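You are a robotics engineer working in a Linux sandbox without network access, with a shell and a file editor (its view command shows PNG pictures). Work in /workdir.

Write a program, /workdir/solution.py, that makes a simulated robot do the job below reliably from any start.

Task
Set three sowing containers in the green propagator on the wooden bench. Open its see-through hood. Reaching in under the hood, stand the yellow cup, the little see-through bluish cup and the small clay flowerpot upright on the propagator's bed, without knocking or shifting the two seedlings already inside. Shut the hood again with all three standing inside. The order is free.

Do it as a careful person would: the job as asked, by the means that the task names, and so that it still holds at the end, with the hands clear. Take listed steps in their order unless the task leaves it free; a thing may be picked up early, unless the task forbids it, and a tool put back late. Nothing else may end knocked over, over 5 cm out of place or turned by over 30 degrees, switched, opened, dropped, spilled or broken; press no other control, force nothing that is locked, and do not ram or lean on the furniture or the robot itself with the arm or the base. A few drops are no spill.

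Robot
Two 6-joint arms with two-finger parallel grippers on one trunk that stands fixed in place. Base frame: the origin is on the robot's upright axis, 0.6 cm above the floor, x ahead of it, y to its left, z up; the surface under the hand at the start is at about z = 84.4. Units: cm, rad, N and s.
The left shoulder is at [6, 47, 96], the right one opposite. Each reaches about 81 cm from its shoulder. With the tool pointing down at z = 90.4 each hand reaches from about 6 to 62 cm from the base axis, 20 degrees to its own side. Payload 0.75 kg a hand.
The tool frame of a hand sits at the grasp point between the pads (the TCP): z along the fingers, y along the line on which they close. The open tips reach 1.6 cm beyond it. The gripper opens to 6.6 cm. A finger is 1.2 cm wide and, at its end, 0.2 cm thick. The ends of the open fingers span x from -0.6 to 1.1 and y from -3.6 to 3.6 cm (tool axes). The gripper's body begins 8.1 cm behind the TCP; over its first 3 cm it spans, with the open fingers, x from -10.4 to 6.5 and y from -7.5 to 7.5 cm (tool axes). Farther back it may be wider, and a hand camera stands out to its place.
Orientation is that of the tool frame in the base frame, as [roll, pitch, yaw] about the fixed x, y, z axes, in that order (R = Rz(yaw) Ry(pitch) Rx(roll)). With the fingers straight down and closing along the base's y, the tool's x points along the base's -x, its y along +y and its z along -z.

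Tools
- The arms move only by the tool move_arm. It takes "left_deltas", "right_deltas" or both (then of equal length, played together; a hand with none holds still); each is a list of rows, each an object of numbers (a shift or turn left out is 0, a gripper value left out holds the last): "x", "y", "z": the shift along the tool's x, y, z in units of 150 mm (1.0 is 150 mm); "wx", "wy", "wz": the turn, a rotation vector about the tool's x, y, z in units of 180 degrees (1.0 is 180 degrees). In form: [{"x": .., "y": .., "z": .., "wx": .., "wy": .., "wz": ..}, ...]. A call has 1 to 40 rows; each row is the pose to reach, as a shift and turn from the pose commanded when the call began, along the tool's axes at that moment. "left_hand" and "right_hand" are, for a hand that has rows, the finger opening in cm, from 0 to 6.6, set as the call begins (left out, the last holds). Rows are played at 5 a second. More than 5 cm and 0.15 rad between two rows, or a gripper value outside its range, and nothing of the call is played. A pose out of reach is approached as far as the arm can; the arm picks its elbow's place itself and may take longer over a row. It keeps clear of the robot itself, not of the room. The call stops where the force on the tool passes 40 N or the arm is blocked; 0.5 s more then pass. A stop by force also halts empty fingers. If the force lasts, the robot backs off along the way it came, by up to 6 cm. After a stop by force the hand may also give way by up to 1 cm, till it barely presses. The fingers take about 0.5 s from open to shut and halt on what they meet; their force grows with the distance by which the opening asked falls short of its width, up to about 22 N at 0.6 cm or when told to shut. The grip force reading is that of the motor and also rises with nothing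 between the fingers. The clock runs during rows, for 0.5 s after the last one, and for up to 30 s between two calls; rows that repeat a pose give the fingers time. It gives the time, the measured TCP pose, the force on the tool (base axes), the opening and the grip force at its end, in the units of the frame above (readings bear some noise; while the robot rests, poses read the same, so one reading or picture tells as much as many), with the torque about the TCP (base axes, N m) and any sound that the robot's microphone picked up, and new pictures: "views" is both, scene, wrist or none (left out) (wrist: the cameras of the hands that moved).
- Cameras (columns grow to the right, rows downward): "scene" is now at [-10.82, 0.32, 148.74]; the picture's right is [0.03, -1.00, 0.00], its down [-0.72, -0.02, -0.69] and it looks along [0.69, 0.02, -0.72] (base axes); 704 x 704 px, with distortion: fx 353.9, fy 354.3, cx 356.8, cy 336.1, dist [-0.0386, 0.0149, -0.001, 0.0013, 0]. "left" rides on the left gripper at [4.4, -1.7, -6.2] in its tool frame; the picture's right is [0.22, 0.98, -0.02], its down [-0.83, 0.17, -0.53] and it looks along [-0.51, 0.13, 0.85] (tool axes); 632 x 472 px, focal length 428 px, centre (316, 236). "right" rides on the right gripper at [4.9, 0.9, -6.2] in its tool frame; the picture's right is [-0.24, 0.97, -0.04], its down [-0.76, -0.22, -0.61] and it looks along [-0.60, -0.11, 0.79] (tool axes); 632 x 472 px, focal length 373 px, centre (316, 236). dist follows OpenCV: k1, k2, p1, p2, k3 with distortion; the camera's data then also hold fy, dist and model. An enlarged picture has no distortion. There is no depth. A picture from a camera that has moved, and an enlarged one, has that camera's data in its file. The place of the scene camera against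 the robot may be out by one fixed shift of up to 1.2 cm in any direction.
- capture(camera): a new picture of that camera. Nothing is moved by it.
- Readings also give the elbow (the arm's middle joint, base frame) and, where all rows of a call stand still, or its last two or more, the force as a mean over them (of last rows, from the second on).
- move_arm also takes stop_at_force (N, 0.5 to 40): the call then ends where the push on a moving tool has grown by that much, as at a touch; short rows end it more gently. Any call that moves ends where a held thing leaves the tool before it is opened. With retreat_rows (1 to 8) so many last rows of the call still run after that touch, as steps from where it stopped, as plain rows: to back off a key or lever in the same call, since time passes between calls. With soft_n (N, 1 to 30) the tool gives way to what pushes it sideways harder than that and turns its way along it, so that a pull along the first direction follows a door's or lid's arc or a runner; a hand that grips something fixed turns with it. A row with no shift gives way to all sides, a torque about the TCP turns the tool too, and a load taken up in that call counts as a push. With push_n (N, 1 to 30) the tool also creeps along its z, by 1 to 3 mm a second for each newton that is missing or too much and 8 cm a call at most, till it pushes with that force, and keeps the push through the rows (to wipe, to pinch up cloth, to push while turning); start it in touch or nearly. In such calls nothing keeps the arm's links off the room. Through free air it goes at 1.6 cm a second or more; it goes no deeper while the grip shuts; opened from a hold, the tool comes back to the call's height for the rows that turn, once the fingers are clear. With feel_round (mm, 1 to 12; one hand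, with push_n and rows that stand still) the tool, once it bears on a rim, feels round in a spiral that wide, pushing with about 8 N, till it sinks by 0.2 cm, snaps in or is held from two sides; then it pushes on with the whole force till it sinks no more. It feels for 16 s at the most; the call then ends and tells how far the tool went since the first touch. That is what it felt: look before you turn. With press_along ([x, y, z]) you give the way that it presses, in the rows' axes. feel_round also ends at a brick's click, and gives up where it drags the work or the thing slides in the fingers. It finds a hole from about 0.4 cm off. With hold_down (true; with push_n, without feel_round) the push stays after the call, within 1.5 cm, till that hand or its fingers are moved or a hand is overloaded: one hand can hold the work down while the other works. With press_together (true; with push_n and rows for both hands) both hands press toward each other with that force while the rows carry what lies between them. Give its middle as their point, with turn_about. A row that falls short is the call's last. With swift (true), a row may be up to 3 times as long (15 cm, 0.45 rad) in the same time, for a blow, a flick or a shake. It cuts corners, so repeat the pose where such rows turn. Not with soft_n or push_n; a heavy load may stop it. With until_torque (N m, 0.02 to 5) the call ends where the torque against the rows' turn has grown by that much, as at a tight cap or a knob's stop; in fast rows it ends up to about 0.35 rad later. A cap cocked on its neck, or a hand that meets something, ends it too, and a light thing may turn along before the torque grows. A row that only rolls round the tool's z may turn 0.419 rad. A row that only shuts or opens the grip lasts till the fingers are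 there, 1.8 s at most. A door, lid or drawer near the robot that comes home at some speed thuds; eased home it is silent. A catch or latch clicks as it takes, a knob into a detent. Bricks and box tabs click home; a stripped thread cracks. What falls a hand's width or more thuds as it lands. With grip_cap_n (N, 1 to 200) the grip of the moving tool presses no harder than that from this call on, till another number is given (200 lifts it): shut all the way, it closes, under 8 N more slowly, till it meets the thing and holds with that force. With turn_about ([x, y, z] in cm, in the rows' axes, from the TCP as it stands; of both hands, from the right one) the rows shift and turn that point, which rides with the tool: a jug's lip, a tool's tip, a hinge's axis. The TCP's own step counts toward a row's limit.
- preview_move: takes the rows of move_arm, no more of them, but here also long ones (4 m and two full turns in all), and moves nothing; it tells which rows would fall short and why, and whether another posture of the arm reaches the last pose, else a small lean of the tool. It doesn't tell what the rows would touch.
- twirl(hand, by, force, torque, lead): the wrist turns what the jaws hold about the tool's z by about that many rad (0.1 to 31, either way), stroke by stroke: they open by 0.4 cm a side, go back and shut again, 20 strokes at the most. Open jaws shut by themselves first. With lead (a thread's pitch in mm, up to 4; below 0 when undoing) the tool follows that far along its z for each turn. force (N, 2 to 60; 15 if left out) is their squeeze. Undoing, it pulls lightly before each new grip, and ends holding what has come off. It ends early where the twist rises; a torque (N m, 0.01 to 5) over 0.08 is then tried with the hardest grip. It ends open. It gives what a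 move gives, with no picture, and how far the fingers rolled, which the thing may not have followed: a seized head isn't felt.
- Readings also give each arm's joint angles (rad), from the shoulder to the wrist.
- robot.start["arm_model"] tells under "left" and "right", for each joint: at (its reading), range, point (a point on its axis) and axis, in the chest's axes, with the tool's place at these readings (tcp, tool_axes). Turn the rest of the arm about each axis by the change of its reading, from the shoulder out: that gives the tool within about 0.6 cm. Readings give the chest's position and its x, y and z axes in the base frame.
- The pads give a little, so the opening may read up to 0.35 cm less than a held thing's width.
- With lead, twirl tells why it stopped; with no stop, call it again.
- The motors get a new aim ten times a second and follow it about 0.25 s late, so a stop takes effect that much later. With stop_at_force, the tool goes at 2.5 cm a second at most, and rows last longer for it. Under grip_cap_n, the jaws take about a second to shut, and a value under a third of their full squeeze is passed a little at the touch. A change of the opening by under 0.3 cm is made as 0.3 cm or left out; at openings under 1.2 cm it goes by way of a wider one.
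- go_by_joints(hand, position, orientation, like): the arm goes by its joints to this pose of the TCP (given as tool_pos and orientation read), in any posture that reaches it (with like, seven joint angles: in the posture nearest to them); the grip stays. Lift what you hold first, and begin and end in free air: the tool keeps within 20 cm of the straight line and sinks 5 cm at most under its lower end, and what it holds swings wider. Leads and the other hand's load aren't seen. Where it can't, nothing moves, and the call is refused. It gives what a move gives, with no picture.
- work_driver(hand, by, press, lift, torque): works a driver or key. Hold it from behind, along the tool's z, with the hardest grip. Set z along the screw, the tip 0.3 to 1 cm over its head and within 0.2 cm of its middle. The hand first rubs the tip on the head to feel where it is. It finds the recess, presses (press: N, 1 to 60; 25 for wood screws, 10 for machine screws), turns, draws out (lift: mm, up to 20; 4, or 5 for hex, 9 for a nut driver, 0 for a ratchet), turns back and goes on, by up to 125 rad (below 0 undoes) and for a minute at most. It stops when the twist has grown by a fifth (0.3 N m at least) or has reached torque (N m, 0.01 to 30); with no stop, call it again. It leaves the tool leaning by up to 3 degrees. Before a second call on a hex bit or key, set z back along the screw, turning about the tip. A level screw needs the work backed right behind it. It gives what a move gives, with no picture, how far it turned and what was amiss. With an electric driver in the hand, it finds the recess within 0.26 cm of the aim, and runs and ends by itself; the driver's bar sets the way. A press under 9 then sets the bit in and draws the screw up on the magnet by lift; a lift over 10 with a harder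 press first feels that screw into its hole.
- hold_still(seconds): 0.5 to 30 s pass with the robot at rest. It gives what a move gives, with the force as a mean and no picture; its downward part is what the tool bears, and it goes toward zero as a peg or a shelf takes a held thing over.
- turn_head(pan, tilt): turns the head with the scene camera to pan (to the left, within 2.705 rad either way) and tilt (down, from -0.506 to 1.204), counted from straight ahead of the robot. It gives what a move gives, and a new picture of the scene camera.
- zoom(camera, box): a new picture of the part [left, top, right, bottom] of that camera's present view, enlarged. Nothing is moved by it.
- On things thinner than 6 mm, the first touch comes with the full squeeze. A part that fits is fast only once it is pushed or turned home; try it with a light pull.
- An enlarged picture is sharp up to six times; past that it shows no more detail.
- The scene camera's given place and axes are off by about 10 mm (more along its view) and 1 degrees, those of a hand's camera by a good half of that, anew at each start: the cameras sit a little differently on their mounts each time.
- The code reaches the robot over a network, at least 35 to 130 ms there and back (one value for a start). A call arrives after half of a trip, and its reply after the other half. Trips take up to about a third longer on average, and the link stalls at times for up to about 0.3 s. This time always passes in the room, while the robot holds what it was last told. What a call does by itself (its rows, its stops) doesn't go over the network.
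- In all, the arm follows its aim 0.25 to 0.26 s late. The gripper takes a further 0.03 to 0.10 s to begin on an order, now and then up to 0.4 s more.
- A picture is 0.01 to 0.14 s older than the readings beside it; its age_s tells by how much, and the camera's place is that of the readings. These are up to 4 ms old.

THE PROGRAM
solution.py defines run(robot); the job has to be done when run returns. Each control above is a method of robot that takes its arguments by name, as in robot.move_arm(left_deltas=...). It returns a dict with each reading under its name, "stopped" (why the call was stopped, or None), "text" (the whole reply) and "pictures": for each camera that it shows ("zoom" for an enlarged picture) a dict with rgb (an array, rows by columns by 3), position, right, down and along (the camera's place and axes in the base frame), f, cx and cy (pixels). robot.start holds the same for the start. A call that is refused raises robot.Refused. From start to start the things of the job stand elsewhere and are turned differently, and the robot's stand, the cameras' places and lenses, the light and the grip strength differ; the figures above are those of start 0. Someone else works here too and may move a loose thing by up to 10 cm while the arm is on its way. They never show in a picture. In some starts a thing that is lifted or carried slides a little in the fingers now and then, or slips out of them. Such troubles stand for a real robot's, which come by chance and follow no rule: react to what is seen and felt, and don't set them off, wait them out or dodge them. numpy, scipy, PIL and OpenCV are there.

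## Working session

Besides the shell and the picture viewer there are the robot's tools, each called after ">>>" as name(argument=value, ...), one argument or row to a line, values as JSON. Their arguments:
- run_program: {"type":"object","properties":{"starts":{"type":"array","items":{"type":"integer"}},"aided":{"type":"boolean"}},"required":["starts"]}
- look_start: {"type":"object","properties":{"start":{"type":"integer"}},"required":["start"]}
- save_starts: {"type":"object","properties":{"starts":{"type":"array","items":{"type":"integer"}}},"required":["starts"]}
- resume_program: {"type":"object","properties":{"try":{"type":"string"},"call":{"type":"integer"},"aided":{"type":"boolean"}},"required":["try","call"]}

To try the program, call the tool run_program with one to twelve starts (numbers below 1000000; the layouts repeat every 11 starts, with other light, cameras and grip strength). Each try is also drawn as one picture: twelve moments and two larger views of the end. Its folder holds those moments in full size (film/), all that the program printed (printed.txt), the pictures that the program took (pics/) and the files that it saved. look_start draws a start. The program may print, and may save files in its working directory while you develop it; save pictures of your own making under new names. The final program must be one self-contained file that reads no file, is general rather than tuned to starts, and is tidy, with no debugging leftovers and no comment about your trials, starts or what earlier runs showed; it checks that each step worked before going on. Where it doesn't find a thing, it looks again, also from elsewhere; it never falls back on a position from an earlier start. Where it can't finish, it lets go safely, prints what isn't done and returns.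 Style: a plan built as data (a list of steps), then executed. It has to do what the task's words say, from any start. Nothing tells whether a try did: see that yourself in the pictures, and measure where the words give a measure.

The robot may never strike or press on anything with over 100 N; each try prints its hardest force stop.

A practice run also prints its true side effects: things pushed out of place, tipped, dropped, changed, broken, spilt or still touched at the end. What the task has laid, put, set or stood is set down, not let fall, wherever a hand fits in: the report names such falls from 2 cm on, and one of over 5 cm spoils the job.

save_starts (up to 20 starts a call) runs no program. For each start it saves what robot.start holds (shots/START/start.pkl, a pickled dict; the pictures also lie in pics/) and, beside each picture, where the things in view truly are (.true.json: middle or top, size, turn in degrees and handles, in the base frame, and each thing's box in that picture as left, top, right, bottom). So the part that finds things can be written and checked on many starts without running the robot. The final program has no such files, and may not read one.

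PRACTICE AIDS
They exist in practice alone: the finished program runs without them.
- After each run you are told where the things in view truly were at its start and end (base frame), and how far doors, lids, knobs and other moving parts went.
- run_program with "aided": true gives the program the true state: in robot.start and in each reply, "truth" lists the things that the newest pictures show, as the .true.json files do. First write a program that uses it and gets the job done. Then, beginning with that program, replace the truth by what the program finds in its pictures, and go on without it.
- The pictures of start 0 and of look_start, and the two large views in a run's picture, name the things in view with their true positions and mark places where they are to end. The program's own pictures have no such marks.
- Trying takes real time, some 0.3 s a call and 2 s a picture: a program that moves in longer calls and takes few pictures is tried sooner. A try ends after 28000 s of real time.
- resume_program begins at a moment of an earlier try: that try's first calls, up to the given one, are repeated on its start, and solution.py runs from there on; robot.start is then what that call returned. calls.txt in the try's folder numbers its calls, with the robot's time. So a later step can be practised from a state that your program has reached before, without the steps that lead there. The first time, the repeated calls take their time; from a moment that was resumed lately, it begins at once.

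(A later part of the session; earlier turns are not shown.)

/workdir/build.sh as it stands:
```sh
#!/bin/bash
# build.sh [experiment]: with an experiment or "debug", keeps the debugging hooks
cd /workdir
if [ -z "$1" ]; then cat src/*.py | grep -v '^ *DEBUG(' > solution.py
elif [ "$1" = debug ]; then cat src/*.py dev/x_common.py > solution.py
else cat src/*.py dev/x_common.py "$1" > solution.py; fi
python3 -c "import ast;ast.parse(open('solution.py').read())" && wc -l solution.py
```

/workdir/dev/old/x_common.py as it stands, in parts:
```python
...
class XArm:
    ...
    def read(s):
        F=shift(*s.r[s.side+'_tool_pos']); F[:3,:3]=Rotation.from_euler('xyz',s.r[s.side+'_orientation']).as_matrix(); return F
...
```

>>> run_program(
  starts=[114,122,131,113],
  aided=true,
)

```text
start 114: the program ran to its end; ended at 532 s after 218 calls; force stops 0; side effects: none; picture: runs/025_start114/film.png
truly, at the start (base frame, cm): propagator hood middle [46.0, 68.8, 102.1], turned to 6.2 degrees (shut 0.0, open 48.0); dosing cup middle [44.9, 43.5, 88.8], turned 147.0 degrees; propagator bed top [45.1, 68.8, 90.7], turned -92.0 degrees; yellow drinking cup middle [52.3, 28.9, 90.9], turned -36.0 degrees; small clay flowerpot middle [74.3, 41.1, 89.1], turned 2.0 degrees; basil seedling middle [50.4, 79.0, 93.8], turned 12.0 degrees; mint seedling middle [38.1, 70.6, 93.8], turned -41.0 degrees; bean seed tub middle [36.9, -43.0, 90.7], turned -92.0 degrees; limewash pot middle [30.2, -61.7, 88.7], turned -92.0 degrees; sprayer thumb button middle [58.9, -20.8, 109.4], slid to -0.0 (shut 0.0, open 0.5); flour scoop middle [56.7, -47.7, 87.8], turned -92.0 degrees; limewash brush middle [51.6, -64.5, 86.4], turned -2.0 degrees; sprayer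 vent button middle [54.2, -11.6, 107.4], slid to -0.0 (shut 0.0, open 0.5); washer drawer middle [36.8, -42.6, 72.1], slid to 0.0 (shut 0.0, open 28.8)
truly, at the end (base frame, cm): propagator hood middle [44.9, 68.8, 100.7], turned to -0.0 degrees (shut 0.0, open 48.0); dosing cup middle [45.5, 63.1, 93.8], turned 114.0 degrees; propagator bed top [45.1, 68.8, 90.7], turned -92.0 degrees; yellow drinking cup middle [41.8, 82.0, 95.9], turned 3.0 degrees; small clay flowerpot middle [39.0, 54.8, 94.1], turned 65.0 degrees; basil seedling middle [50.4, 79.0, 93.8], turned 12.0 degrees; mint seedling middle [38.1, 70.6, 93.8], turned -41.0 degrees; propagator switch middle [30.9, 83.4, 88.0], turned to -0.0 degrees (shut 0.0, open 40.0)
truly, parts that move: propagator hood turns from 0 (shut) to 48 (open) degrees: 6.2 at the start, -0 to 48 on the way, -0 at the end; sprayer thumb button slides from 0 (shut) to 5 (open) mm: -0 at the start, -0 to -0 on the way, -0 at the end; sprayer vent button slides from 0 (shut) to 5 (open) mm: -0 at the start, -0 to -0 on the way, -0 at the end; washer drawer slides from 0 (shut) to 288 (open) mm: 0 at the start, 0 to 0 on the way, 0 at the end; propagator switch turns from 0 (shut) to 40 (open) degrees: -0 at the start, -0 to -0 on the way, -0 at the end; label drawer slides from 0 (shut) to 288 (open) mm: 0 at the start, 0 to 0 on the way, 0 at the end; seed drawer slides from 0 (shut) to 288 (open) mm: 0 at the start, 0 to 0 on the way, 0 at the end; sprayer plunger slides from 0 (shut) to 100 (open) mm: -0 at the start, -0 to -0 on the way, -0 at the end
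Couldn't carry it to the bed: the clay flowerpot has slid to the fingertips.
All three stand under the shut hood.

start 122: the program ran to its end; ended at 446 s after 181 calls; force stops 0; side effects: none; picture: runs/025_start122/film.png
truly, at the start (base frame, cm): propagator hood middle [36.7, 74.3, 99.8], turned to -0.0 degrees (shut 0.0, open 48.0); dosing cup middle [39.0, 48.2, 87.9], turned 149.0 degrees; propagator bed top [36.9, 74.3, 89.8], turned -83.0 degrees; yellow drinking cup middle [61.7, 34.7, 89.9], turned 15.0 degrees; small clay flowerpot middle [72.4, 53.2, 88.1], turned 165.0 degrees; basil seedling middle [31.5, 89.8, 93.1], turned 83.0 degrees; mint seedling middle [33.4, 78.3, 93.1], turned -16.0 degrees; limewash pot middle [42.9, -56.9, 87.8], turned -83.0 degrees; bean seed tub middle [46.5, -37.3, 89.8], turned -83.0 degrees; label drawer middle [36.3, 44.8, 71.2], slid to 0.0 (shut 0.0, open 28.8)
truly, at the end (base frame, cm): propagator hood middle [36.7, 74.3, 99.8], turned to -0.0 degrees (shut 0.0, open 48.0); dosing cup middle [41.2, 66.2, 92.9], turned 136.0 degrees; yellow drinking cup middle [34.1, 59.7, 94.9], turned 40.0 degrees; small clay flowerpot middle [32.1, 68.9, 93.1], turned 111.0 degrees; basil seedling middle [31.5, 89.8, 93.1], turned 83.0 degrees; mint seedling middle [33.4, 78.3, 93.1], turned -16.0 degrees
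truly, parts that move: propagator hood turns from 0 (shut) to 48 (open) degrees: -0 at the start, -0 to 48 on the way, -0 at the end; label drawer slides from 0 (shut) to 288 (open) mm: 0 at the start, 0 to 0 on the way, 0 at the end; propagator switch turns from 0 (shut) to 40 (open) degrees: -0 at the start, -0 to -0 on the way, -0 at the end; seed drawer slides from 0 (shut) to 288 (open) mm: 0 at the start, 0 to 0 on the way, 0 at the end; sprayer vent button slides from 0 (shut) to 5 (open) mm: -0 at the start, -0 to -0 on the way, -0 at the end; sprayer plunger slides from 0 (shut) to 100 (open) mm: -0 at the start, -0 to -0 on the way, -0 at the end; polisher brush wheel turns from 0 (shut) to 360 (open) degrees: 0 at the start, 0 to 0 on the way, 0 at the end; polisher buff wheel turns from 0 (shut) to 360 (open) degrees: -0 at the start, -0 to -0 on the way, -0 at the end
All three stand under the shut hood.

start 131: the program ran to its end; ended at 500 s after 199 calls; force stops 0; side effects: none; picture: runs/025_start131/film.png
truly, at the start (base frame, cm): propagator hood middle [49.1, 65.1, 101.8], turned to 8.2 degrees (shut 0.0, open 48.0); dosing cup middle [37.1, 25.5, 88.0], turned 109.0 degrees; yellow drinking cup middle [57.4, 22.0, 90.0], turned 3.0 degrees; small clay flowerpot middle [66.6, 40.8, 88.3], turned -51.0 degrees; basil seedling middle [41.5, 80.0, 92.9], turned 142.0 degrees; mint seedling middle [44.1, 63.2, 92.9], turned 87.0 degrees; bean seed tub middle [51.0, -47.0, 90.0], turned -86.0 degrees; limewash pot middle [46.2, -66.3, 88.0], turned -86.0 degrees; propagator switch middle [32.2, 78.1, 87.3], turned to -0.0 degrees (shut 0.0, open 40.0); sprayer thumb button middle [65.8, -23.0, 108.7], slid to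 -0.0 (shut 0.0, open 0.5)
truly, at the end (base frame, cm): propagator hood middle [47.7, 65.0, 100.0], turned to -0.0 degrees (shut 0.0, open 48.0); dosing cup middle [52.8, 54.8, 93.0], turned 161.0 degrees; yellow drinking cup middle [43.5, 50.3, 95.1], turned 30.0 degrees; small clay flowerpot middle [41.9, 70.1, 93.3], turned -111.0 degrees; basil seedling middle [41.5, 80.0, 92.9], turned 142.0 degrees; mint seedling middle [44.1, 63.2, 92.9], turned 87.0 degrees; propagator switch middle [32.2, 78.1, 87.3], turned to -0.0 degrees (shut 0.0, open 40.0)
truly, parts that move: propagator hood turns from 0 (shut) to 48 (open) degrees: 8.2 at the start, -0 to 47.6 on the way, -0 at the end; propagator switch turns from 0 (shut) to 40 (open) degrees: -0 at the start, -0 to -0 on the way, -0 at the end; sprayer thumb button slides from 0 (shut) to 5 (open) mm: -0 at the start, -0 to -0 on the way, -0 at the end; seed drawer slides from 0 (shut) to 288 (open) mm: 0 at the start, 0 to 0 on the way, 0 at the end; label drawer slides from 0 (shut) to 288 (open) mm: 0 at the start, 0 to 0 on the way, 0 at the end; sprayer vent button slides from 0 (shut) to 5 (open) mm: -0 at the start, -0 to -0 on the way, -0 at the end; sprayer plunger slides from 0 (shut) to 100 (open) mm: -0 at the start, -0 to -0 on the way, -0 at the end; pot drawer slides from 0 (shut) to 288 (open) mm: 0 at the start, 0 to 0 on the way, 0 at the end
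Couldn't pick up the yellow cup: the yellow cup isn't where it seemed to be.
All three stand under the shut hood.

start 113: the program ran to its end; ended at 533 s after 221 calls; force stops 0; side effects: none; picture: runs/025_start113/film.png
truly, at the start (base frame, cm): propagator hood middle [53.7, 53.4, 101.4], turned to 9.4 degrees (shut 0.0, open 48.0); dosing cup middle [48.7, 29.8, 87.3], turned 108.0 degrees; propagator bed top [52.2, 53.6, 89.4], turned -96.0 degrees; yellow drinking cup middle [64.5, 17.4, 89.3], turned -166.0 degrees; small clay flowerpot middle [71.0, 28.8, 87.6], turned 165.0 degrees; basil seedling middle [52.0, 64.5, 92.5], turned 71.0 degrees; mint seedling middle [53.7, 53.2, 92.5], turned -11.0 degrees; bean seed tub middle [36.2, -57.4, 89.4], turned -96.0 degrees; sprayer thumb button middle [60.3, -36.8, 108.1], slid to -0.0 (shut 0.0, open 0.5); sprayer vent button middle [56.3, -27.4, 106.1], slid to -0.0 (shut 0.0, open 0.5); propagator switch middle [39.0, 69.1, 86.7], turned to -0.0 degrees (shut 0.0, open 40.0); limewash pot middle [28.2, -75.6, 87.4], turned -96.0 degrees; pressure sprayer middle [60.5, -28.8, 96.1], turned -96.0 degrees; flour scoop middle [55.7, -63.5, 86.4], turned -96.0 degrees
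truly, at the end (base frame, cm): propagator hood middle [52.0, 53.6, 99.4], turned to -0.0 degrees (shut 0.0, open 48.0); dosing cup middle [45.4, 48.4, 92.3], turned 39.0 degrees; propagator bed top [52.2, 53.6, 89.4], turned -96.0 degrees; yellow drinking cup middle [46.7, 39.7, 94.3], turned -175.0 degrees; small clay flowerpot middle [47.1, 58.3, 92.6], turned -179.0 degrees; basil seedling middle [52.0, 64.5, 92.5], turned 71.0 degrees; mint seedling middle [53.7, 53.2, 92.5], turned -11.0 degrees
truly, parts that move: propagator hood turns from 0 (shut) to 48 (open) degrees: 9.4 at the start, 0 to 48 on the way, -0 at the end; sprayer thumb button slides from 0 (shut) to 5 (open) mm: -0 at the start, -0 to -0 on the way, -0 at the end; sprayer vent button slides from 0 (shut) to 5 (open) mm: -0 at the start, -0 to -0 on the way, -0 at the end; propagator switch turns from 0 (shut) to 40 (open) degrees: -0 at the start, -0 to -0 on the way, -0 at the end; sprayer plunger slides from 0 (shut) to 100 (open) mm: -0 at the start, -0 to -0 on the way, -0 at the end; label drawer slides from 0 (shut) to 288 (open) mm: 0 at the start, 0 to 0 on the way, 0 at the end; seed drawer slides from 0 (shut) to 288 (open) mm: 0 at the start, 0 to 0 on the way, 0 at the end; polisher brush wheel turns from 0 (shut) to 360 (open) degrees: 0 at the start, 0 to 0 on the way, 0 at the end
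All three stand under the shut hood.
```

```bash
cd /workdir && ./build.sh; python3 dev/rep.py runs/025_* | cut -c1-420; grep -h swung runs/025_*/debug.txt | cut -c1-160
```

```text
2366 solution.py
== runs/025_start113
 Ey0.86[-.2 .2 -.1]t0 Eb0.69[0 .2 -.1]t0 Ec0.81[-.2 .1 -.1]t0
   l 3.0 [-6.6 -6. ] L26f1 | b[.3 .1 -.3] t0/0 .68 | G[.3 .2 -.2] t2 w0.55 | b[.3 .2 -.3] t1/2 .61 | b[.3 .2 -.3] t0/1 .57 | b[.3 .2 -.2] t0/1 .53 | b[.3 .2 -.3] t1/1 .59 | b[.3 .1 -.2] t2/2 .52 | R[.4 .1 -.1] | b[.2 .2 -.4] t0/0 .54
   l 5.4 [ -4.2 -14.4] L49f1 | y[.3 .2 -.4] t0/0 .84 | G[.3 .1 -.3] t2 w0.64 | y[.3 .3 -.3] t2/2 .81 | y[.3 .2 -.1] t1/1 .82 | y[.4 .2 -.2] t1/1 .89 | y[.2 .1 -.2] t2/1 .87 | R[.2 0 -.1] | y[.3 .2 -.3] t0/0 .82
   l 24.1 [ 2. -29.] L58f0 | c[.2 0 -.3] t0/0 .61 !0.3 | G[.5 0 -.2] t1 w0.88 | c[.3 .1 -.2] t0/1 .77 | c[.3 .1 -.3] t2/1 .73 | R[.3 .1 -.1] | c[.3 .2 -.3] t0/0 .69 ?b(0.21 0.62 0.4) Eb0.56[.4 .5 -.1]t0 Eb0.57[0 0 -.1]t0 Eb0.55[-.6 -.3 -.1]t0 Eb0.57[.4 .6 -.1]t0
   l 2.0 [-5.8 3.6] L33f1 | c[.3 .2 -.3] t0/0 .75 !0.3 | G[.1 .4 -.2] t2 w1.03 | c[0 .4 -.2] t1/9 .61 | c[0 .4 -.2] t1/9 .6 | c[0 .3 -.2] t4/9 .56 | c[.1 .3 -.2] t5/9 .56 !0.3 | R[.2 .6 -.1] | c[.3 .1 -.4] t0/0 .76 By0.85 Bb0.6 Bc0.75 <END 532.8 1263>
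== runs/025_start114
 Ey0.86[0 .8 0]t0 Eb0.74[0 .5 0]t0 Ec0.82[-.2 .6 0]t0
   l 5.9 [-4.2 13.2] L41f0 | y[.2 0 .1] t0/0 .81 | G[.3 -.1 .2] t2 w0.51 | y[.4 -.2 .1] t2/1 .87 | y[.3 -.2 .1] t5/7 .83 | y[.8 -.5 .5] t2/7 .87 | y[.4 -.1 .2] t6/9 .69 | y[.8 -.1 .6] t2/7 .86 | y[.7 .1 .2] t6/11 .69 | y[.6 .1 .1] t8/11 .78 !0.3 | R[.5 -.1 0] | y[.4 0 0] t0/0 .75
   l 12.1 [ 0. -6.] L49f1 | c[.2 0 -.3] t0/0 .75 | G[.1 .1 -.3] t1 w0.9 | c[.5 -.1 -.6] t4/6 .71 <TROUBLE Couldn't carry it to the bed: the clay flowerpot has slid to the fingertips.> | c[.8 0 -.6] t6/5 .73 <unsettled [0.15 0.34 0.17] [-0.27  0.77  0.98  0.73  1.05  1.77] [27.1, -8.0, -1.4]>
  !! call 123 move_arm small clay flowerpot moved [ 28.81 -27.58   3.7 ] -> [ 29.16 -26.37   3.4 ] 1 tools [ 24.81 -26.2    7.94] [ -40.87 -158.94   23.61]
 | R[1.4 .9 0] | c[.2 .1 -.3] t0/0 .68 Eb0.74[.1 .4 0]t0 Ec0.79[-.8 .6 0]t0
   l 8.3 [ 0. -6.] L49f1 ?y(0.54 0.90 1.1) | b[.2 0 -.3] t0/0 .67 | G[.3 .1 -.2] t1 w0.48 | b[.4 .1 -.2] t1/1 .55 | b[.3 .1 -.2] t1/1 .49 | b[.1 .2 .1] t2/1 .5 | b[.4 .1 -.2] t0/1 .49 | R[.6 .3 0] | b[.3 .1 -.2] t0/0 .61
   l 7.9 [ -5.8 -14.4] L49f1 <narrow route 0.3> ?y(0.83 0.92 1.1) | c[.2 .1 -.2] t0/0 .81
   l 8.3 [ -5.8 -14.4] L49f1 ?y(0.84 0.92 1.1) | c[.2 .1 -.2] t0/0 .83 | G[.1 0 -.1] t2 w0.78 | c[.2 .1 -.2] t1/2 .72 | c[.3 0 -.1] t2/1 .75 | c[.3 0 -.1] t1/1 .71 | c[.3 0 0] t1/1 .76 | c[.3 .1 0] t1/1 .74 | R[.2 .2 0] | c[.2 0 -.1] t0/0 .89 By0.71 Bb0.51 Bc0.75 <END 532.0 1333>
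== runs/025_start122
 Ey0.81[-.1 .3 0]t0 Eb0.74[.1 .2 0]t0 Ec0.75[-.3 .1 0]t0 <narrow route 0.6>
   l 22.7 [ 3. -8.4] L58f1 | b[.3 -.1 0] t0/0 .76 !0.5 | G[.2 -.4 .2] t7 w0.7 | b[.3 -.1 0] t5/9 .6 | b[0 0 .2] t7/11 .45 | b[-.4 .1 .3] t7/10 .43 | b[-.4 .1 .4] t7/12 .37 !0.6 !0.9 | R[.5 -.2 0] | b[.3 0 0] t0/0 .58
   l 9.0 [-5.8 -4.8] L49f0 <narrow route 0.3> | c[.2 0 -.1] t0/0 .7 !0.5 | G[.5 .2 .1] t3 w0.66 | c[.5 .1 .3] t5/3 .7 | c[.7 .3 .1] t2/5 .65 | c[.3 .1 -.2] t5/5 .74 | c[.2 .1 -.1] t5/5 .8 | c[.1 0 -.2] t6/6 .68 | c[.3 0 -.3] t7/6 .73 | c[.3 -.1 -.2] t4/5 .75 | R[.4 0 0] | c[0 .1 -.1] t0/0 .68
   l 4.2 [ -5. -14.4] L41f0 | y[.2 .1 0] t0/0 .77 !0.3 | G[.1 -.2 .1] t1 w0.49 | y[.2 .1 .1] t1/1 .87 | y[.1 .1 -.1] t3/1 .85 | y[.1 .1 -.2] t1/0 .9 | y[.2 .1 -.2] t1/1 .86 | y[.2 .1 -.2] t1/0 .92 | R[.4 .2 0] | y[0 .1 -.1] t0/0 .87 By0.79 Bb0.18 Bc0.66 <END 445.7 1044>
== runs/025_start131
 Ey0.83[.1 .5 -.1]t0 Eb0.81[.3 .4 -.1]t0 Ec0.79[-.1 .3 0]t0
   l 9.6 [-6.6 6. ] L41f0 | c[-.1 -.3 -.4] t0/0 .72 | G[-.1 -.4 -.3] t2 w0.59 | c[.1 -.2 -.7] t4/6 .76 | c[0 -.3 -.6] t1/1 .74 | c[.1 -.1 -.7] t2/2 .73 | c[.2 -.1 -.5] t2/2 .66 | c[.7 -.2 -.7] t3/2 .67 | c[.9 -.3 -.6] t3/3 .67 | c[.8 -.6 -.4] t4/6 .65 | R[1.0 -.6 0] | c[.2 -.2 -.4] t0/0 .72
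   l 29.9 [ 4.5 -10.8] L58f1 | b[-.2 .4 -.7] t0/0 .72 !0.4 | G[0 0 -.6] t1 w0.31 | b[0 .2 -1.0] t1/0 .72 <carry route 0.1 False> | b[-.2 .2 -.5] t5/4 .73 | b[-.1 .3 -.4] t6/4 .47 | b[0 .1 -.3] t5/3 .37 | R[-.2 .3 -.1] | b[-.1 .1 -.4] t0/0 .54
   l 5.5 [ -4.2 -14.4] L49f1
  !! call 139 move_arm yellow drinking cup moved [  6.88 -43.52   5.  ] -> [  3.19 -48.2    5.1 ] 0 tools [-0.74 -9.64 13.42] [ -58.5  -147.23   23.6 ]
 | y[-3.9 -4.7 0] t0/0 0.0 <TROUBLE Couldn't pick up the yellow cup: the yellow cup isn't where it seemed to be.> Ey0.82[.2 .7 0]t0
   l 4.1 [ -5. -14.4] L41f1 | y[-.2 .2 -.6] t0/0 .76 | G[-.2 .1 -.6] t2 w0.66 | y[-.3 .3 -.7] t1/1 .84 | y[-.1 .3 -.7] t4/5 .87 | y[.1 .1 -.5] t7/8 .77 !0.4 !0.3 | R[-.2 -.1 .1] | y[-.1 .2 -.3] t0/0 .71 By0.79 Bb0.26 Bc0.68 <END 499.8 1079>
  # swung [-19.0, -1.7, -12.6] 
  # swung [0.9, -0.6, 6.1] 
  # swung [-13.3, -7.6, -12.0] 
  # swung [-0.6, 0.7, 6.5] 
  # swung [-10.7, -11.8, -13.1] 
  # swung [3.6, 0.0, 10.4] 
  # swung [-13.4, -4.6, -9.5] 
  # swung [1.1, 0.9, 10.2] 
```

```bash
cd /workdir && wc -l solution.py && grep -n "DEBUG\|truth" solution.py | head; sed -n 1,60p solution.py; python -c "import ast;ast.parse(open('solution.py').read())"
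```

```text
2366 solution.py
"""Stands three sowing containers in the propagator and shuts its hood over them.

The head finds the propagator, and the hands' pictures of it calibrate the arms. From what is
seen, a plan is built as a list of steps (see the last section): open the hood; for each
container pick it up, carry it in and stand it on the bed; shut the hood. Every step checks its
result. If one fails, the hands set down what they hold, and the robot looks and plans anew.
"""

import copy
import itertools
from collections import Counter
from dataclasses import dataclass, field, replace
from operator import itemgetter

import cv2
import numpy as np
from scipy import ndimage
from scipy.sparse import csgraph
from scipy.spatial.transform import Rotation

# --------------------------------------------------------------------------------------
# Frames (4 x 4 matrices, singly or in stacks; cm and rad)
# --------------------------------------------------------------------------------------

X, Y, Z = 0, 1, 2


def turn(axis, angle):
    """The frame turned about one of its axes."""
    angle = np.asarray(angle, float)
    frame = np.tile(np.eye(4), angle.shape + (1, 1))
    i, j = (axis + 1) % 3, (axis + 2) % 3
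    frame[..., i, i] = frame[..., j, j] = np.cos(angle)
    frame[..., j, i] = np.sin(angle)
    frame[..., i, j] = -frame[..., j, i]
    return frame


def shift(x=0.0, y=0.0, z=0.0):
    """The frame shifted along its axes."""
    offset = np.stack(np.broadcast_arrays(x, y, z), -1)
    frame = np.tile(np.eye(4), offset.shape[:-1] + (1, 1))
    frame[..., :3, 3] = offset
    return frame


def frame_of(motion):
    """The frame for six numbers: a shift and a rotation vector."""
    motion = np.array(motion, float)
    frame = shift(motion[..., 0], motion[..., 1], motion[..., 2])
    frame[..., :3, :3] = Rotation.from_rotvec(motion[..., 3:6]).as_matrix()
    return frame


def motion_of(frame):
    """The shift and rotation vector of a frame."""
    rotation = Rotation.from_matrix(frame[..., :3, :3]).as_rotvec()
    return np.concatenate([frame[..., :3, 3], rotation], -1)
```

>>> run_program(
  starts=[200,201,202,203,204,205],
)

```text
start 200: the program ran to its end; ended at 612 s after 232 calls; force stops 0; side effects: none; picture: runs/026_start200/film.png
truly, at the start (base frame, cm): propagator hood middle [40.8, 11.2, 100.2], turned to -0.0 degrees (shut 0.0, open 48.0); dosing cup middle [27.2, -13.6, 88.3], turned 140.0 degrees; propagator bed top [40.9, 11.2, 90.2], turned -91.0 degrees; yellow drinking cup middle [41.7, -37.4, 90.4], turned -98.0 degrees; small clay flowerpot middle [41.2, -24.0, 88.6], turned -26.0 degrees; basil seedling middle [46.6, 13.3, 93.4], turned -19.0 degrees; mint seedling middle [33.9, 13.7, 93.4], turned -106.0 degrees; sprayer vent button middle [35.3, -73.1, 106.9], slid to -0.0 (shut 0.0, open 0.5); sprayer plunger middle [40.4, -73.2, 112.3], slid to -0.0 (shut 0.0, open 10.0); pressure sprayer middle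 [39.6, -74.2, 96.9], turned -91.0 degrees; propagator switch middle [26.4, 25.5, 87.5], turned to -0.0 degrees (shut 0.0, open 40.0)
truly, at the end (base frame, cm): propagator hood middle [40.8, 11.2, 100.2], turned to 0.0 degrees (shut 0.0, open 48.0); dosing cup middle [35.3, 5.6, 93.3], turned 174.0 degrees; propagator bed top [40.9, 11.2, 90.2], turned -91.0 degrees; yellow drinking cup middle [37.2, 24.0, 95.4], turned 25.0 degrees; small clay flowerpot middle [36.8, -2.9, 93.6], turned -16.0 degrees; basil seedling middle [46.6, 13.3, 93.4], turned -19.0 degrees; mint seedling middle [33.9, 13.7, 93.4], turned -106.0 degrees; sprayer plunger middle [40.4, -73.2, 112.3], slid to -0.0 (shut 0.0, open 10.0)
truly, parts that move: propagator hood turns from 0 (shut) to 48 (open) degrees: -0 at the start, -0 to 47.5 on the way, 0 at the end; sprayer vent button slides from 0 (shut) to 5 (open) mm: -0 at the start, -0 to -0 on the way, -0 at the end; sprayer plunger slides from 0 (shut) to 100 (open) mm: -0 at the start, -0 to -0 on the way, -0 at the end; propagator switch turns from 0 (shut) to 40 (open) degrees: -0 at the start, -0 to -0 on the way, -0 at the end; sprayer thumb button slides from 0 (shut) to 5 (open) mm: -0 at the start, -0 to -0 on the way, -0 at the end; seed drawer slides from 0 (shut) to 288 (open) mm: 0 at the start, 0 to 0 on the way, 0 at the end; label drawer slides from 0 (shut) to 288 (open) mm: 0 at the start, 0 to 0 on the way, 0 at the end; polisher brush wheel turns from 0 (shut) to 360 (open) degrees: 0 at the start, 0 to 0 on the way, 0 at the end
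Couldn't pick up the bluish cup: the bluish cup isn't where it seemed to be.
All three stand under the shut hood.

start 201: the program ran to its end; ended at 607 s after 250 calls; force stops 0; side effects: none; picture: runs/026_start201/film.png
truly, at the start (base frame, cm): propagator hood middle [53.7, 53.4, 101.4], turned to 9.4 degrees (shut 0.0, open 48.0); dosing cup middle [48.7, 29.8, 87.3], turned 108.0 degrees; propagator bed top [52.2, 53.6, 89.4], turned -96.0 degrees; yellow drinking cup middle [64.5, 17.4, 89.3], turned -166.0 degrees; small clay flowerpot middle [71.0, 28.8, 87.6], turned 165.0 degrees; basil seedling middle [52.0, 64.5, 92.5], turned 71.0 degrees; mint seedling middle [53.7, 53.2, 92.5], turned -11.0 degrees; bean seed tub middle [36.2, -57.4, 89.4], turned -96.0 degrees; sprayer thumb button middle [60.3, -36.8, 108.1], slid to -0.0 (shut 0.0, open 0.5); sprayer vent button middle [56.3, -27.4, 106.1], slid to -0.0 (shut 0.0, open 0.5); sprayer plunger middle [61.3, -27.9, 111.5], slid to -0.0 (shut 0.0, open 10.0); propagator switch middle [39.0, 69.1, 86.7], turned to -0.0 degrees (shut 0.0, open 40.0); limewash pot middle [28.2, -75.6, 87.4], turned -96.0 degrees; pressure sprayer middle [60.5, -28.8, 96.1], turned -96.0 degrees; flour scoop middle [55.7, -63.5, 86.4], turned -96.0 degrees
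truly, at the end (base frame, cm): propagator hood middle [52.0, 53.6, 99.4], turned to -0.0 degrees (shut 0.0, open 48.0); dosing cup middle [46.3, 59.2, 92.3], turned 51.0 degrees; yellow drinking cup middle [47.0, 39.6, 94.3], turned -140.0 degrees; small clay flowerpot middle [46.4, 49.5, 92.6], turned -152.0 degrees; basil seedling middle [52.0, 64.5, 92.5], turned 71.0 degrees; mint seedling middle [53.7, 53.2, 92.5], turned -11.0 degrees
truly, parts that move: propagator hood turns from 0 (shut) to 48 (open) degrees: 9.4 at the start, -0 to 47.7 on the way, -0 at the end; sprayer thumb button slides from 0 (shut) to 5 (open) mm: -0 at the start, -0 to -0 on the way, -0 at the end; sprayer vent button slides from 0 (shut) to 5 (open) mm: -0 at the start, -0 to -0 on the way, -0 at the end; sprayer plunger slides from 0 (shut) to 100 (open) mm: -0 at the start, -0 to -0 on the way, -0 at the end; propagator switch turns from 0 (shut) to 40 (open) degrees: -0 at the start, -0 to -0 on the way, -0 at the end; label drawer slides from 0 (shut) to 288 (open) mm: 0 at the start, 0 to 0 on the way, 0 at the end; seed drawer slides from 0 (shut) to 288 (open) mm: 0 at the start, 0 to 0 on the way, 0 at the end; polisher brush wheel turns from 0 (shut) to 360 (open) degrees: 0 at the start, 0 to 0 on the way, 0 at the end
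Couldn't pick up the yellow cup: the yellow cup isn't where it seemed to be.
All three stand under the shut hood.

start 202: the program ran to its end; ended at 1247 s after 302 calls; force stops 0; side effects: none; picture: runs/026_start202/film.png
truly, at the start (base frame, cm): propagator hood middle [46.0, 68.8, 102.1], turned to 6.2 degrees (shut 0.0, open 48.0); dosing cup middle [44.9, 43.5, 88.8], turned 147.0 degrees; yellow drinking cup middle [52.3, 28.9, 90.9], turned -36.0 degrees; small clay flowerpot middle [74.3, 41.1, 89.1], turned 2.0 degrees; basil seedling middle [50.4, 79.0, 93.8], turned 12.0 degrees; mint seedling middle [38.1, 70.6, 93.8], turned -41.0 degrees; bean seed tub middle [36.9, -43.0, 90.7], turned -92.0 degrees; limewash pot middle [30.2, -61.7, 88.7], turned -92.0 degrees; flour scoop middle [56.7, -47.7, 87.8], turned -92.0 degrees; limewash brush middle [51.6, -64.5, 86.4], turned -2.0 degrees; sprayer vent button middle [54.2, -11.6, 107.4], slid to -0.0 (shut 0.0, open 0.5); washer drawer middle [36.8, -42.6, 72.1], slid to 0.0 (shut 0.0, open 28.8)
truly, at the end (base frame, cm): propagator hood middle [46.0, 68.8, 102.1], turned to 6.2 degrees (shut 0.0, open 48.0); dosing cup middle [44.9, 43.5, 88.8], turned 147.0 degrees; propagator bed top [45.1, 68.8, 90.7], turned -92.0 degrees; yellow drinking cup middle [52.3, 28.9, 90.9], turned -36.0 degrees; small clay flowerpot middle [74.3, 41.1, 89.1], turned 2.0 degrees; basil seedling middle [50.4, 79.0, 93.8], turned 12.0 degrees; mint seedling middle [38.1, 70.6, 93.8], turned -41.0 degrees; propagator switch middle [30.9, 83.4, 88.0], turned to -0.0 degrees (shut 0.0, open 40.0)
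truly, parts that move: propagator hood turns from 0 (shut) to 48 (open) degrees: 6.2 at the start, 6.2 to 6.2 on the way, 6.2 at the end; sprayer vent button slides from 0 (shut) to 5 (open) mm: -0 at the start, -0 to -0 on the way, -0 at the end; washer drawer slides from 0 (shut) to 288 (open) mm: 0 at the start, 0 to 0 on the way, 0 at the end; propagator switch turns from 0 (shut) to 40 (open) degrees: -0 at the start, -0 to -0 on the way, -0 at the end
Couldn't find the propagator: the propagator is nowhere to be seen.
Couldn't find the propagator: the propagator is nowhere to be seen.
Couldn't find the propagator: the propagator is nowhere to be seen.
Couldn't find the propagator: the propagator is nowhere to be seen.
Couldn't find the propagator: the propagator is nowhere to be seen.
Couldn't find the propagator: the propagator is nowhere to be seen.
Couldn't find the propagator: the propagator is nowhere to be seen.
Couldn't find the propagator: the propagator is nowhere to be seen.
Couldn't find the propagator: the propagator is nowhere to be seen.
Couldn't find the propagator: the propagator is nowhere to be seen.
Couldn't find the propagator: the propagator is nowhere to be seen.
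Couldn't find the propagator: the propagator is nowhere to be seen.
Not done: the yellow cup isn't standing on the bed; the bluish cup isn't standing on the bed; the clay flowerpot isn't standing on the bed.

start 203: the program ran to its end; ended at 504 s after 203 calls; force stops 0; side effects: none; picture: runs/026_start203/film.png
truly, at the start (base frame, cm): propagator hood middle [41.3, 15.7, 102.1], turned to 9.3 degrees (shut 0.0, open 48.0); dosing cup middle [30.1, -29.9, 88.3], turned -79.0 degrees; yellow drinking cup middle [45.4, -38.8, 90.4], turned -115.0 degrees; small clay flowerpot middle [39.9, -26.1, 88.5], turned -89.0 degrees; basil seedling middle [47.6, 31.8, 93.0], turned -45.0 degrees; mint seedling middle [46.0, 21.5, 93.0], turned -10.0 degrees; sprayer vent button middle [43.1, -64.3, 106.8], slid to -0.0 (shut 0.0, open 0.5); sprayer plunger middle [48.2, -64.3, 112.2], slid to -0.0 (shut 0.0, open 10.0); pressure sprayer middle [47.4, -65.3, 96.8], turned -90.0 degrees; propagator switch middle [25.0, 29.7, 87.4], turned to -0.0 degrees (shut 0.0, open 40.0)
truly, at the end (base frame, cm): propagator hood middle [39.6, 15.7, 100.1], turned to -0.0 degrees (shut 0.0, open 48.0); dosing cup middle [34.0, 1.2, 93.3], turned -39.0 degrees; propagator bed top [39.8, 15.7, 90.1], turned -90.0 degrees; yellow drinking cup middle [35.8, 27.2, 95.4], turned -4.0 degrees; small clay flowerpot middle [35.4, 12.6, 93.5], turned 1.0 degrees; basil seedling middle [47.6, 31.8, 93.0], turned -45.0 degrees; mint seedling middle [46.0, 21.5, 93.0], turned -10.0 degrees
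truly, parts that move: propagator hood turns from 0 (shut) to 48 (open) degrees: 9.3 at the start, -0 to 48 on the way, -0 at the end; sprayer vent button slides from 0 (shut) to 5 (open) mm: -0 at the start, -0 to -0 on the way, -0 at the end; sprayer plunger slides from 0 (shut) to 100 (open) mm: -0 at the start, -0 to -0 on the way, -0 at the end; propagator switch turns from 0 (shut) to 40 (open) degrees: -0 at the start, -0 to -0 on the way, -0 at the end; label drawer slides from 0 (shut) to 288 (open) mm: 0 at the start, 0 to 0 on the way, 0 at the end; sprayer thumb button slides from 0 (shut) to 5 (open) mm: -0 at the start, -0 to -0 on the way, -0 at the end; polisher brush wheel turns from 0 (shut) to 360 (open) degrees: 0 at the start, 0 to 0 on the way, 0 at the end; seed drawer slides from 0 (shut) to 288 (open) mm: 0 at the start, 0 to 0 on the way, 0 at the end
All three stand under the shut hood.

start 204: the program ran to its end; ended at 692 s after 283 calls; force stops 1, the hardest at 40 N; side effects: none; picture: runs/026_start204/film.png
truly, at the start (base frame, cm): propagator hood middle [56.7, 35.2, 101.5], turned to 5.8 degrees (shut 0.0, open 48.0); dosing cup middle [38.3, 6.0, 88.1], turned 40.0 degrees; propagator bed top [55.9, 35.3, 90.2], turned -95.0 degrees; yellow drinking cup middle [35.5, -20.5, 90.0], turned 129.0 degrees; small clay flowerpot middle [63.1, -14.6, 88.5], turned 84.0 degrees; basil seedling middle [52.4, 43.2, 93.6], turned 148.0 degrees; mint seedling middle [61.7, 30.4, 93.6], turned -148.0 degrees; sprayer vent button middle [43.9, -49.8, 106.9], slid to -0.0 (shut 0.0, open 0.5); sprayer plunger middle [49.0, -50.2, 112.3], slid to -0.0 (shut 0.0, open 10.0); sprayer thumb button middle [48.1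, -59.2, 109.0], slid to -0.0 (shut 0.0, open 0.5); pressure sprayer middle [48.1, -51.2, 97.0], turned -95.0 degrees; propagator switch middle [42.5, 50.6, 87.6], turned to -0.0 degrees (shut 0.0, open 40.0); bean seed tub middle [41.5, -75.9, 90.3], turned -95.0 degrees
truly, at the end (base frame, cm): propagator hood middle [55.7, 35.3, 100.3], turned to -0.0 degrees (shut 0.0, open 48.0); dosing cup middle [51.1, 51.4, 93.1], turned 98.0 degrees; yellow drinking cup middle [51.8, 32.9, 95.0], turned -153.0 degrees; small clay flowerpot middle [50.2, 22.4, 93.5], turned 140.0 degrees; basil seedling middle [52.4, 43.2, 93.6], turned 148.0 degrees; mint seedling middle [61.7, 30.4, 93.6], turned -148.0 degrees
truly, parts that move: propagator hood turns from 0 (shut) to 48 (open) degrees: 5.8 at the start, -0 to 48 on the way, -0 at the end; sprayer vent button slides from 0 (shut) to 5 (open) mm: -0 at the start, -0 to -0 on the way, -0 at the end; sprayer plunger slides from 0 (shut) to 100 (open) mm: -0 at the start, -0 to -0 on the way, -0 at the end; sprayer thumb button slides from 0 (shut) to 5 (open) mm: -0 at the start, -0 to -0 on the way, -0 at the end; propagator switch turns from 0 (shut) to 40 (open) degrees: -0 at the start, -0 to -0 on the way, -0 at the end; label drawer slides from 0 (shut) to 288 (open) mm: 0 at the start, 0 to 0 on the way, 0 at the end; seed drawer slides from 0 (shut) to 288 (open) mm: 0 at the start, 0 to 0 on the way, 0 at the end; pot drawer slides from 0 (shut) to 288 (open) mm: 0 at the start, 0 to 0 on the way, 0 at the end
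Couldn't carry it to the bed: the left arm stopped in row 9 (left hand): the held thing left the tool.
Couldn't carry it to the bed: operands could not be broadcast together with shapes (35,) (34,) .
All three stand under the shut hood.

start 205: the program ran to its end; ended at 509 s after 203 calls; force stops 0; side effects: none; picture: runs/026_start205/film.png
truly, at the start (base frame, cm): propagator hood middle [50.7, 10.4, 100.9], turned to -0.0 degrees (shut 0.0, open 48.0); dosing cup middle [34.7, -15.5, 88.9], turned 46.0 degrees; propagator bed top [50.9, 10.4, 90.9], turned -96.0 degrees; yellow drinking cup middle [30.0, -47.2, 90.8], turned 122.0 degrees; small clay flowerpot middle [52.1, -23.0, 89.4], turned 68.0 degrees; basil seedling middle [53.5, 21.3, 94.0], turned -174.0 degrees; mint seedling middle [52.0, 7.3, 94.0], turned 4.0 degrees; sprayer vent button middle [37.2, -77.8, 107.6], slid to -0.0 (shut 0.0, open 0.5); sprayer plunger middle [42.2, -78.3, 113.0], slid to -0.0 (shut 0.0, open 10.0); propagator switch middle [37.7, 25.9, 88.3], turned to -0.0 degrees (shut 0.0, open 40.0); pressure sprayer middle [41.4, -79.2, 97.7], turned -96.0 degrees
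truly, at the end (base frame, cm): propagator hood middle [50.7, 10.4, 100.9], turned to -0.0 degrees (shut 0.0, open 48.0); dosing cup middle [46.3, 26.4, 93.9], turned 73.0 degrees; propagator bed top [50.9, 10.4, 90.9], turned -96.0 degrees; yellow drinking cup middle [46.8, 14.3, 95.8], turned -107.0 degrees; small clay flowerpot middle [44.8, -2.2, 94.4], turned 77.0 degrees; basil seedling middle [53.5, 21.3, 94.0], turned -174.0 degrees; mint seedling middle [52.0, 7.3, 94.0], turned 4.0 degrees
truly, parts that move: propagator hood turns from 0 (shut) to 48 (open) degrees: -0 at the start, -0 to 48 on the way, -0 at the end; sprayer vent button slides from 0 (shut) to 5 (open) mm: -0 at the start, -0 to -0 on the way, -0 at the end; sprayer plunger slides from 0 (shut) to 100 (open) mm: -0 at the start, -0 to -0 on the way, -0 at the end; propagator switch turns from 0 (shut) to 40 (open) degrees: -0 at the start, -0 to -0 on the way, -0 at the end; sprayer thumb button slides from 0 (shut) to 5 (open) mm: -0 at the start, -0 to -0 on the way, -0 at the end; seed drawer slides from 0 (shut) to 288 (open) mm: 0 at the start, 0 to 0 on the way, 0 at the end; label drawer slides from 0 (shut) to 288 (open) mm: 0 at the start, 0 to 0 on the way, 0 at the end; polisher brush wheel turns from 0 (shut) to 360 (open) degrees: 0 at the start, 0 to 0 on the way, 0 at the end
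All three stand under the shut hood.
```

View /workdir/runs/026_start202/film.png

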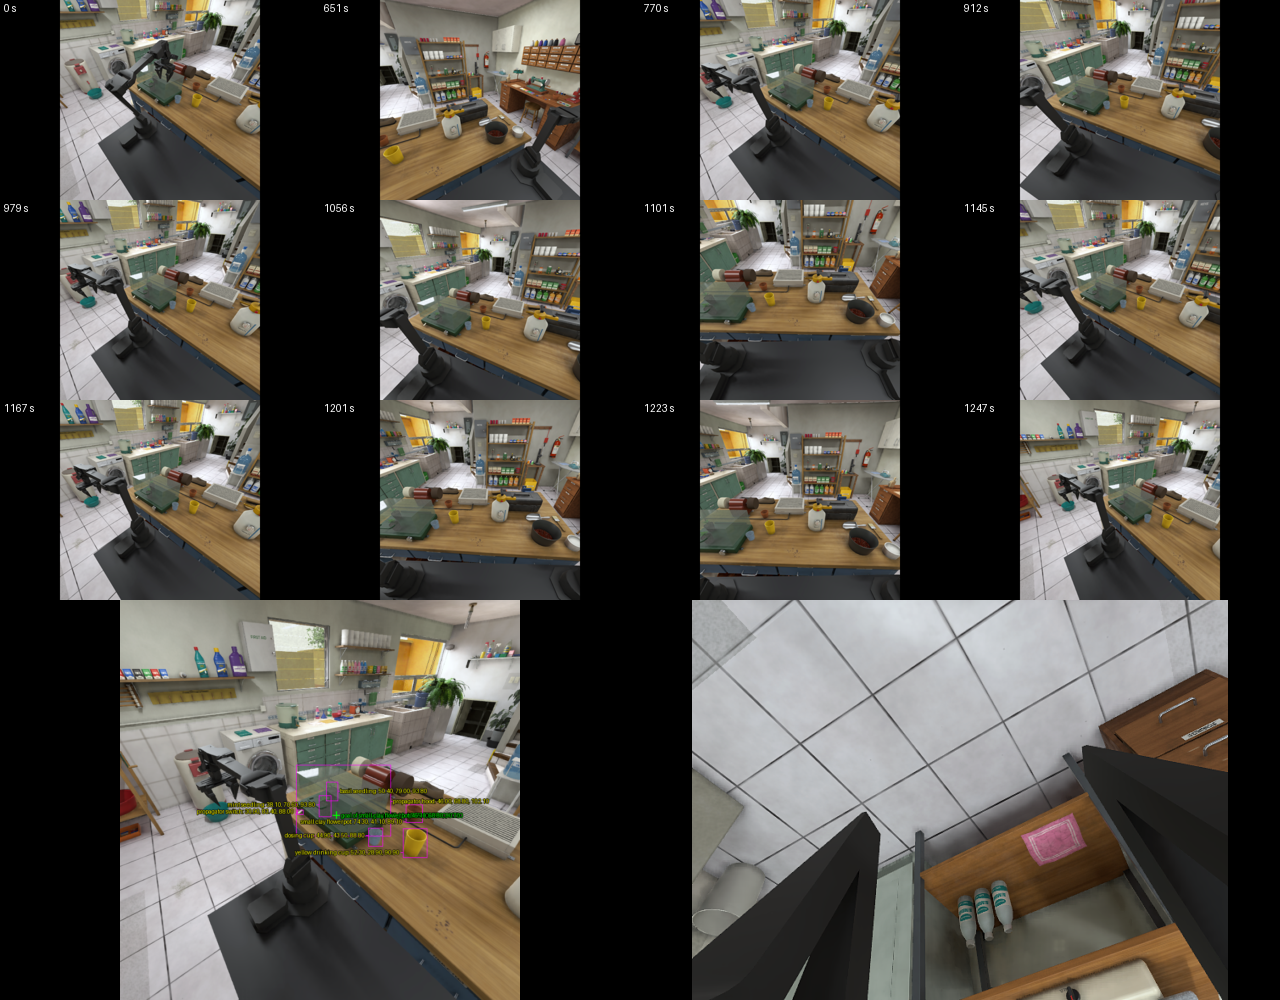

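```bash
cd /workdir; ls src; wc -l src/*; ls runs/026_start202/pics | head -20; head -30 runs/026_start202/calls.txt
```

```text
a_geometry.py
b_vision.py
c_things.py
d_arm.py
e_route.py
f_find.py
g_calibrate.py
h_pots.py
i_survey.py
j_choose.py
k_act.py
l_run.py
   193 src/a_geometry.py
   240 src/b_vision.py
   257 src/c_things.py
   260 src/d_arm.py
   167 src/e_route.py
   164 src/f_find.py
    93 src/g_calibrate.py
   184 src/h_pots.py
   204 src/i_survey.py
   260 src/j_choose.py
   261 src/k_act.py
   115 src/l_run.py
  2398 total
000_left.json
000_left.png
000_right.json
000_right.png
000_scene.json
000_scene.png
005_scene.json
005_scene.png
006_scene.json
006_scene.png
007_zoom.json
007_zoom.png
008_scene.json
008_scene.png
009_zoom.json
009_zoom.png
010_scene.json
010_scene.png
011_scene.json
011_scene.png
1 6.6 s move_arm
2 13.1 s move_arm
3 14.2 s turn_head
4 16.3 s turn_head
5 16.4 s zoom
6 25.2 s turn_head
7 25.3 s zoom
8 33.8 s turn_head
9 36.0 s turn_head
10 36.0 s zoom
11 44.0 s turn_head
12 44.0 s zoom
13 52.9 s turn_head
14 55.0 s turn_head
15 55.1 s zoom
16 64.9 s turn_head
17 65.0 s zoom
18 72.6 s turn_head
19 75.0 s turn_head
20 75.0 s zoom
21 84.2 s turn_head
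22 84.3 s zoom
23 93.2 s turn_head
24 96.0 s turn_head
25 96.1 s zoom
26 104.0 s turn_head
27 104.1 s zoom
28 113.8 s turn_head
29 115.7 s turn_head
30 115.8 s zoom
```

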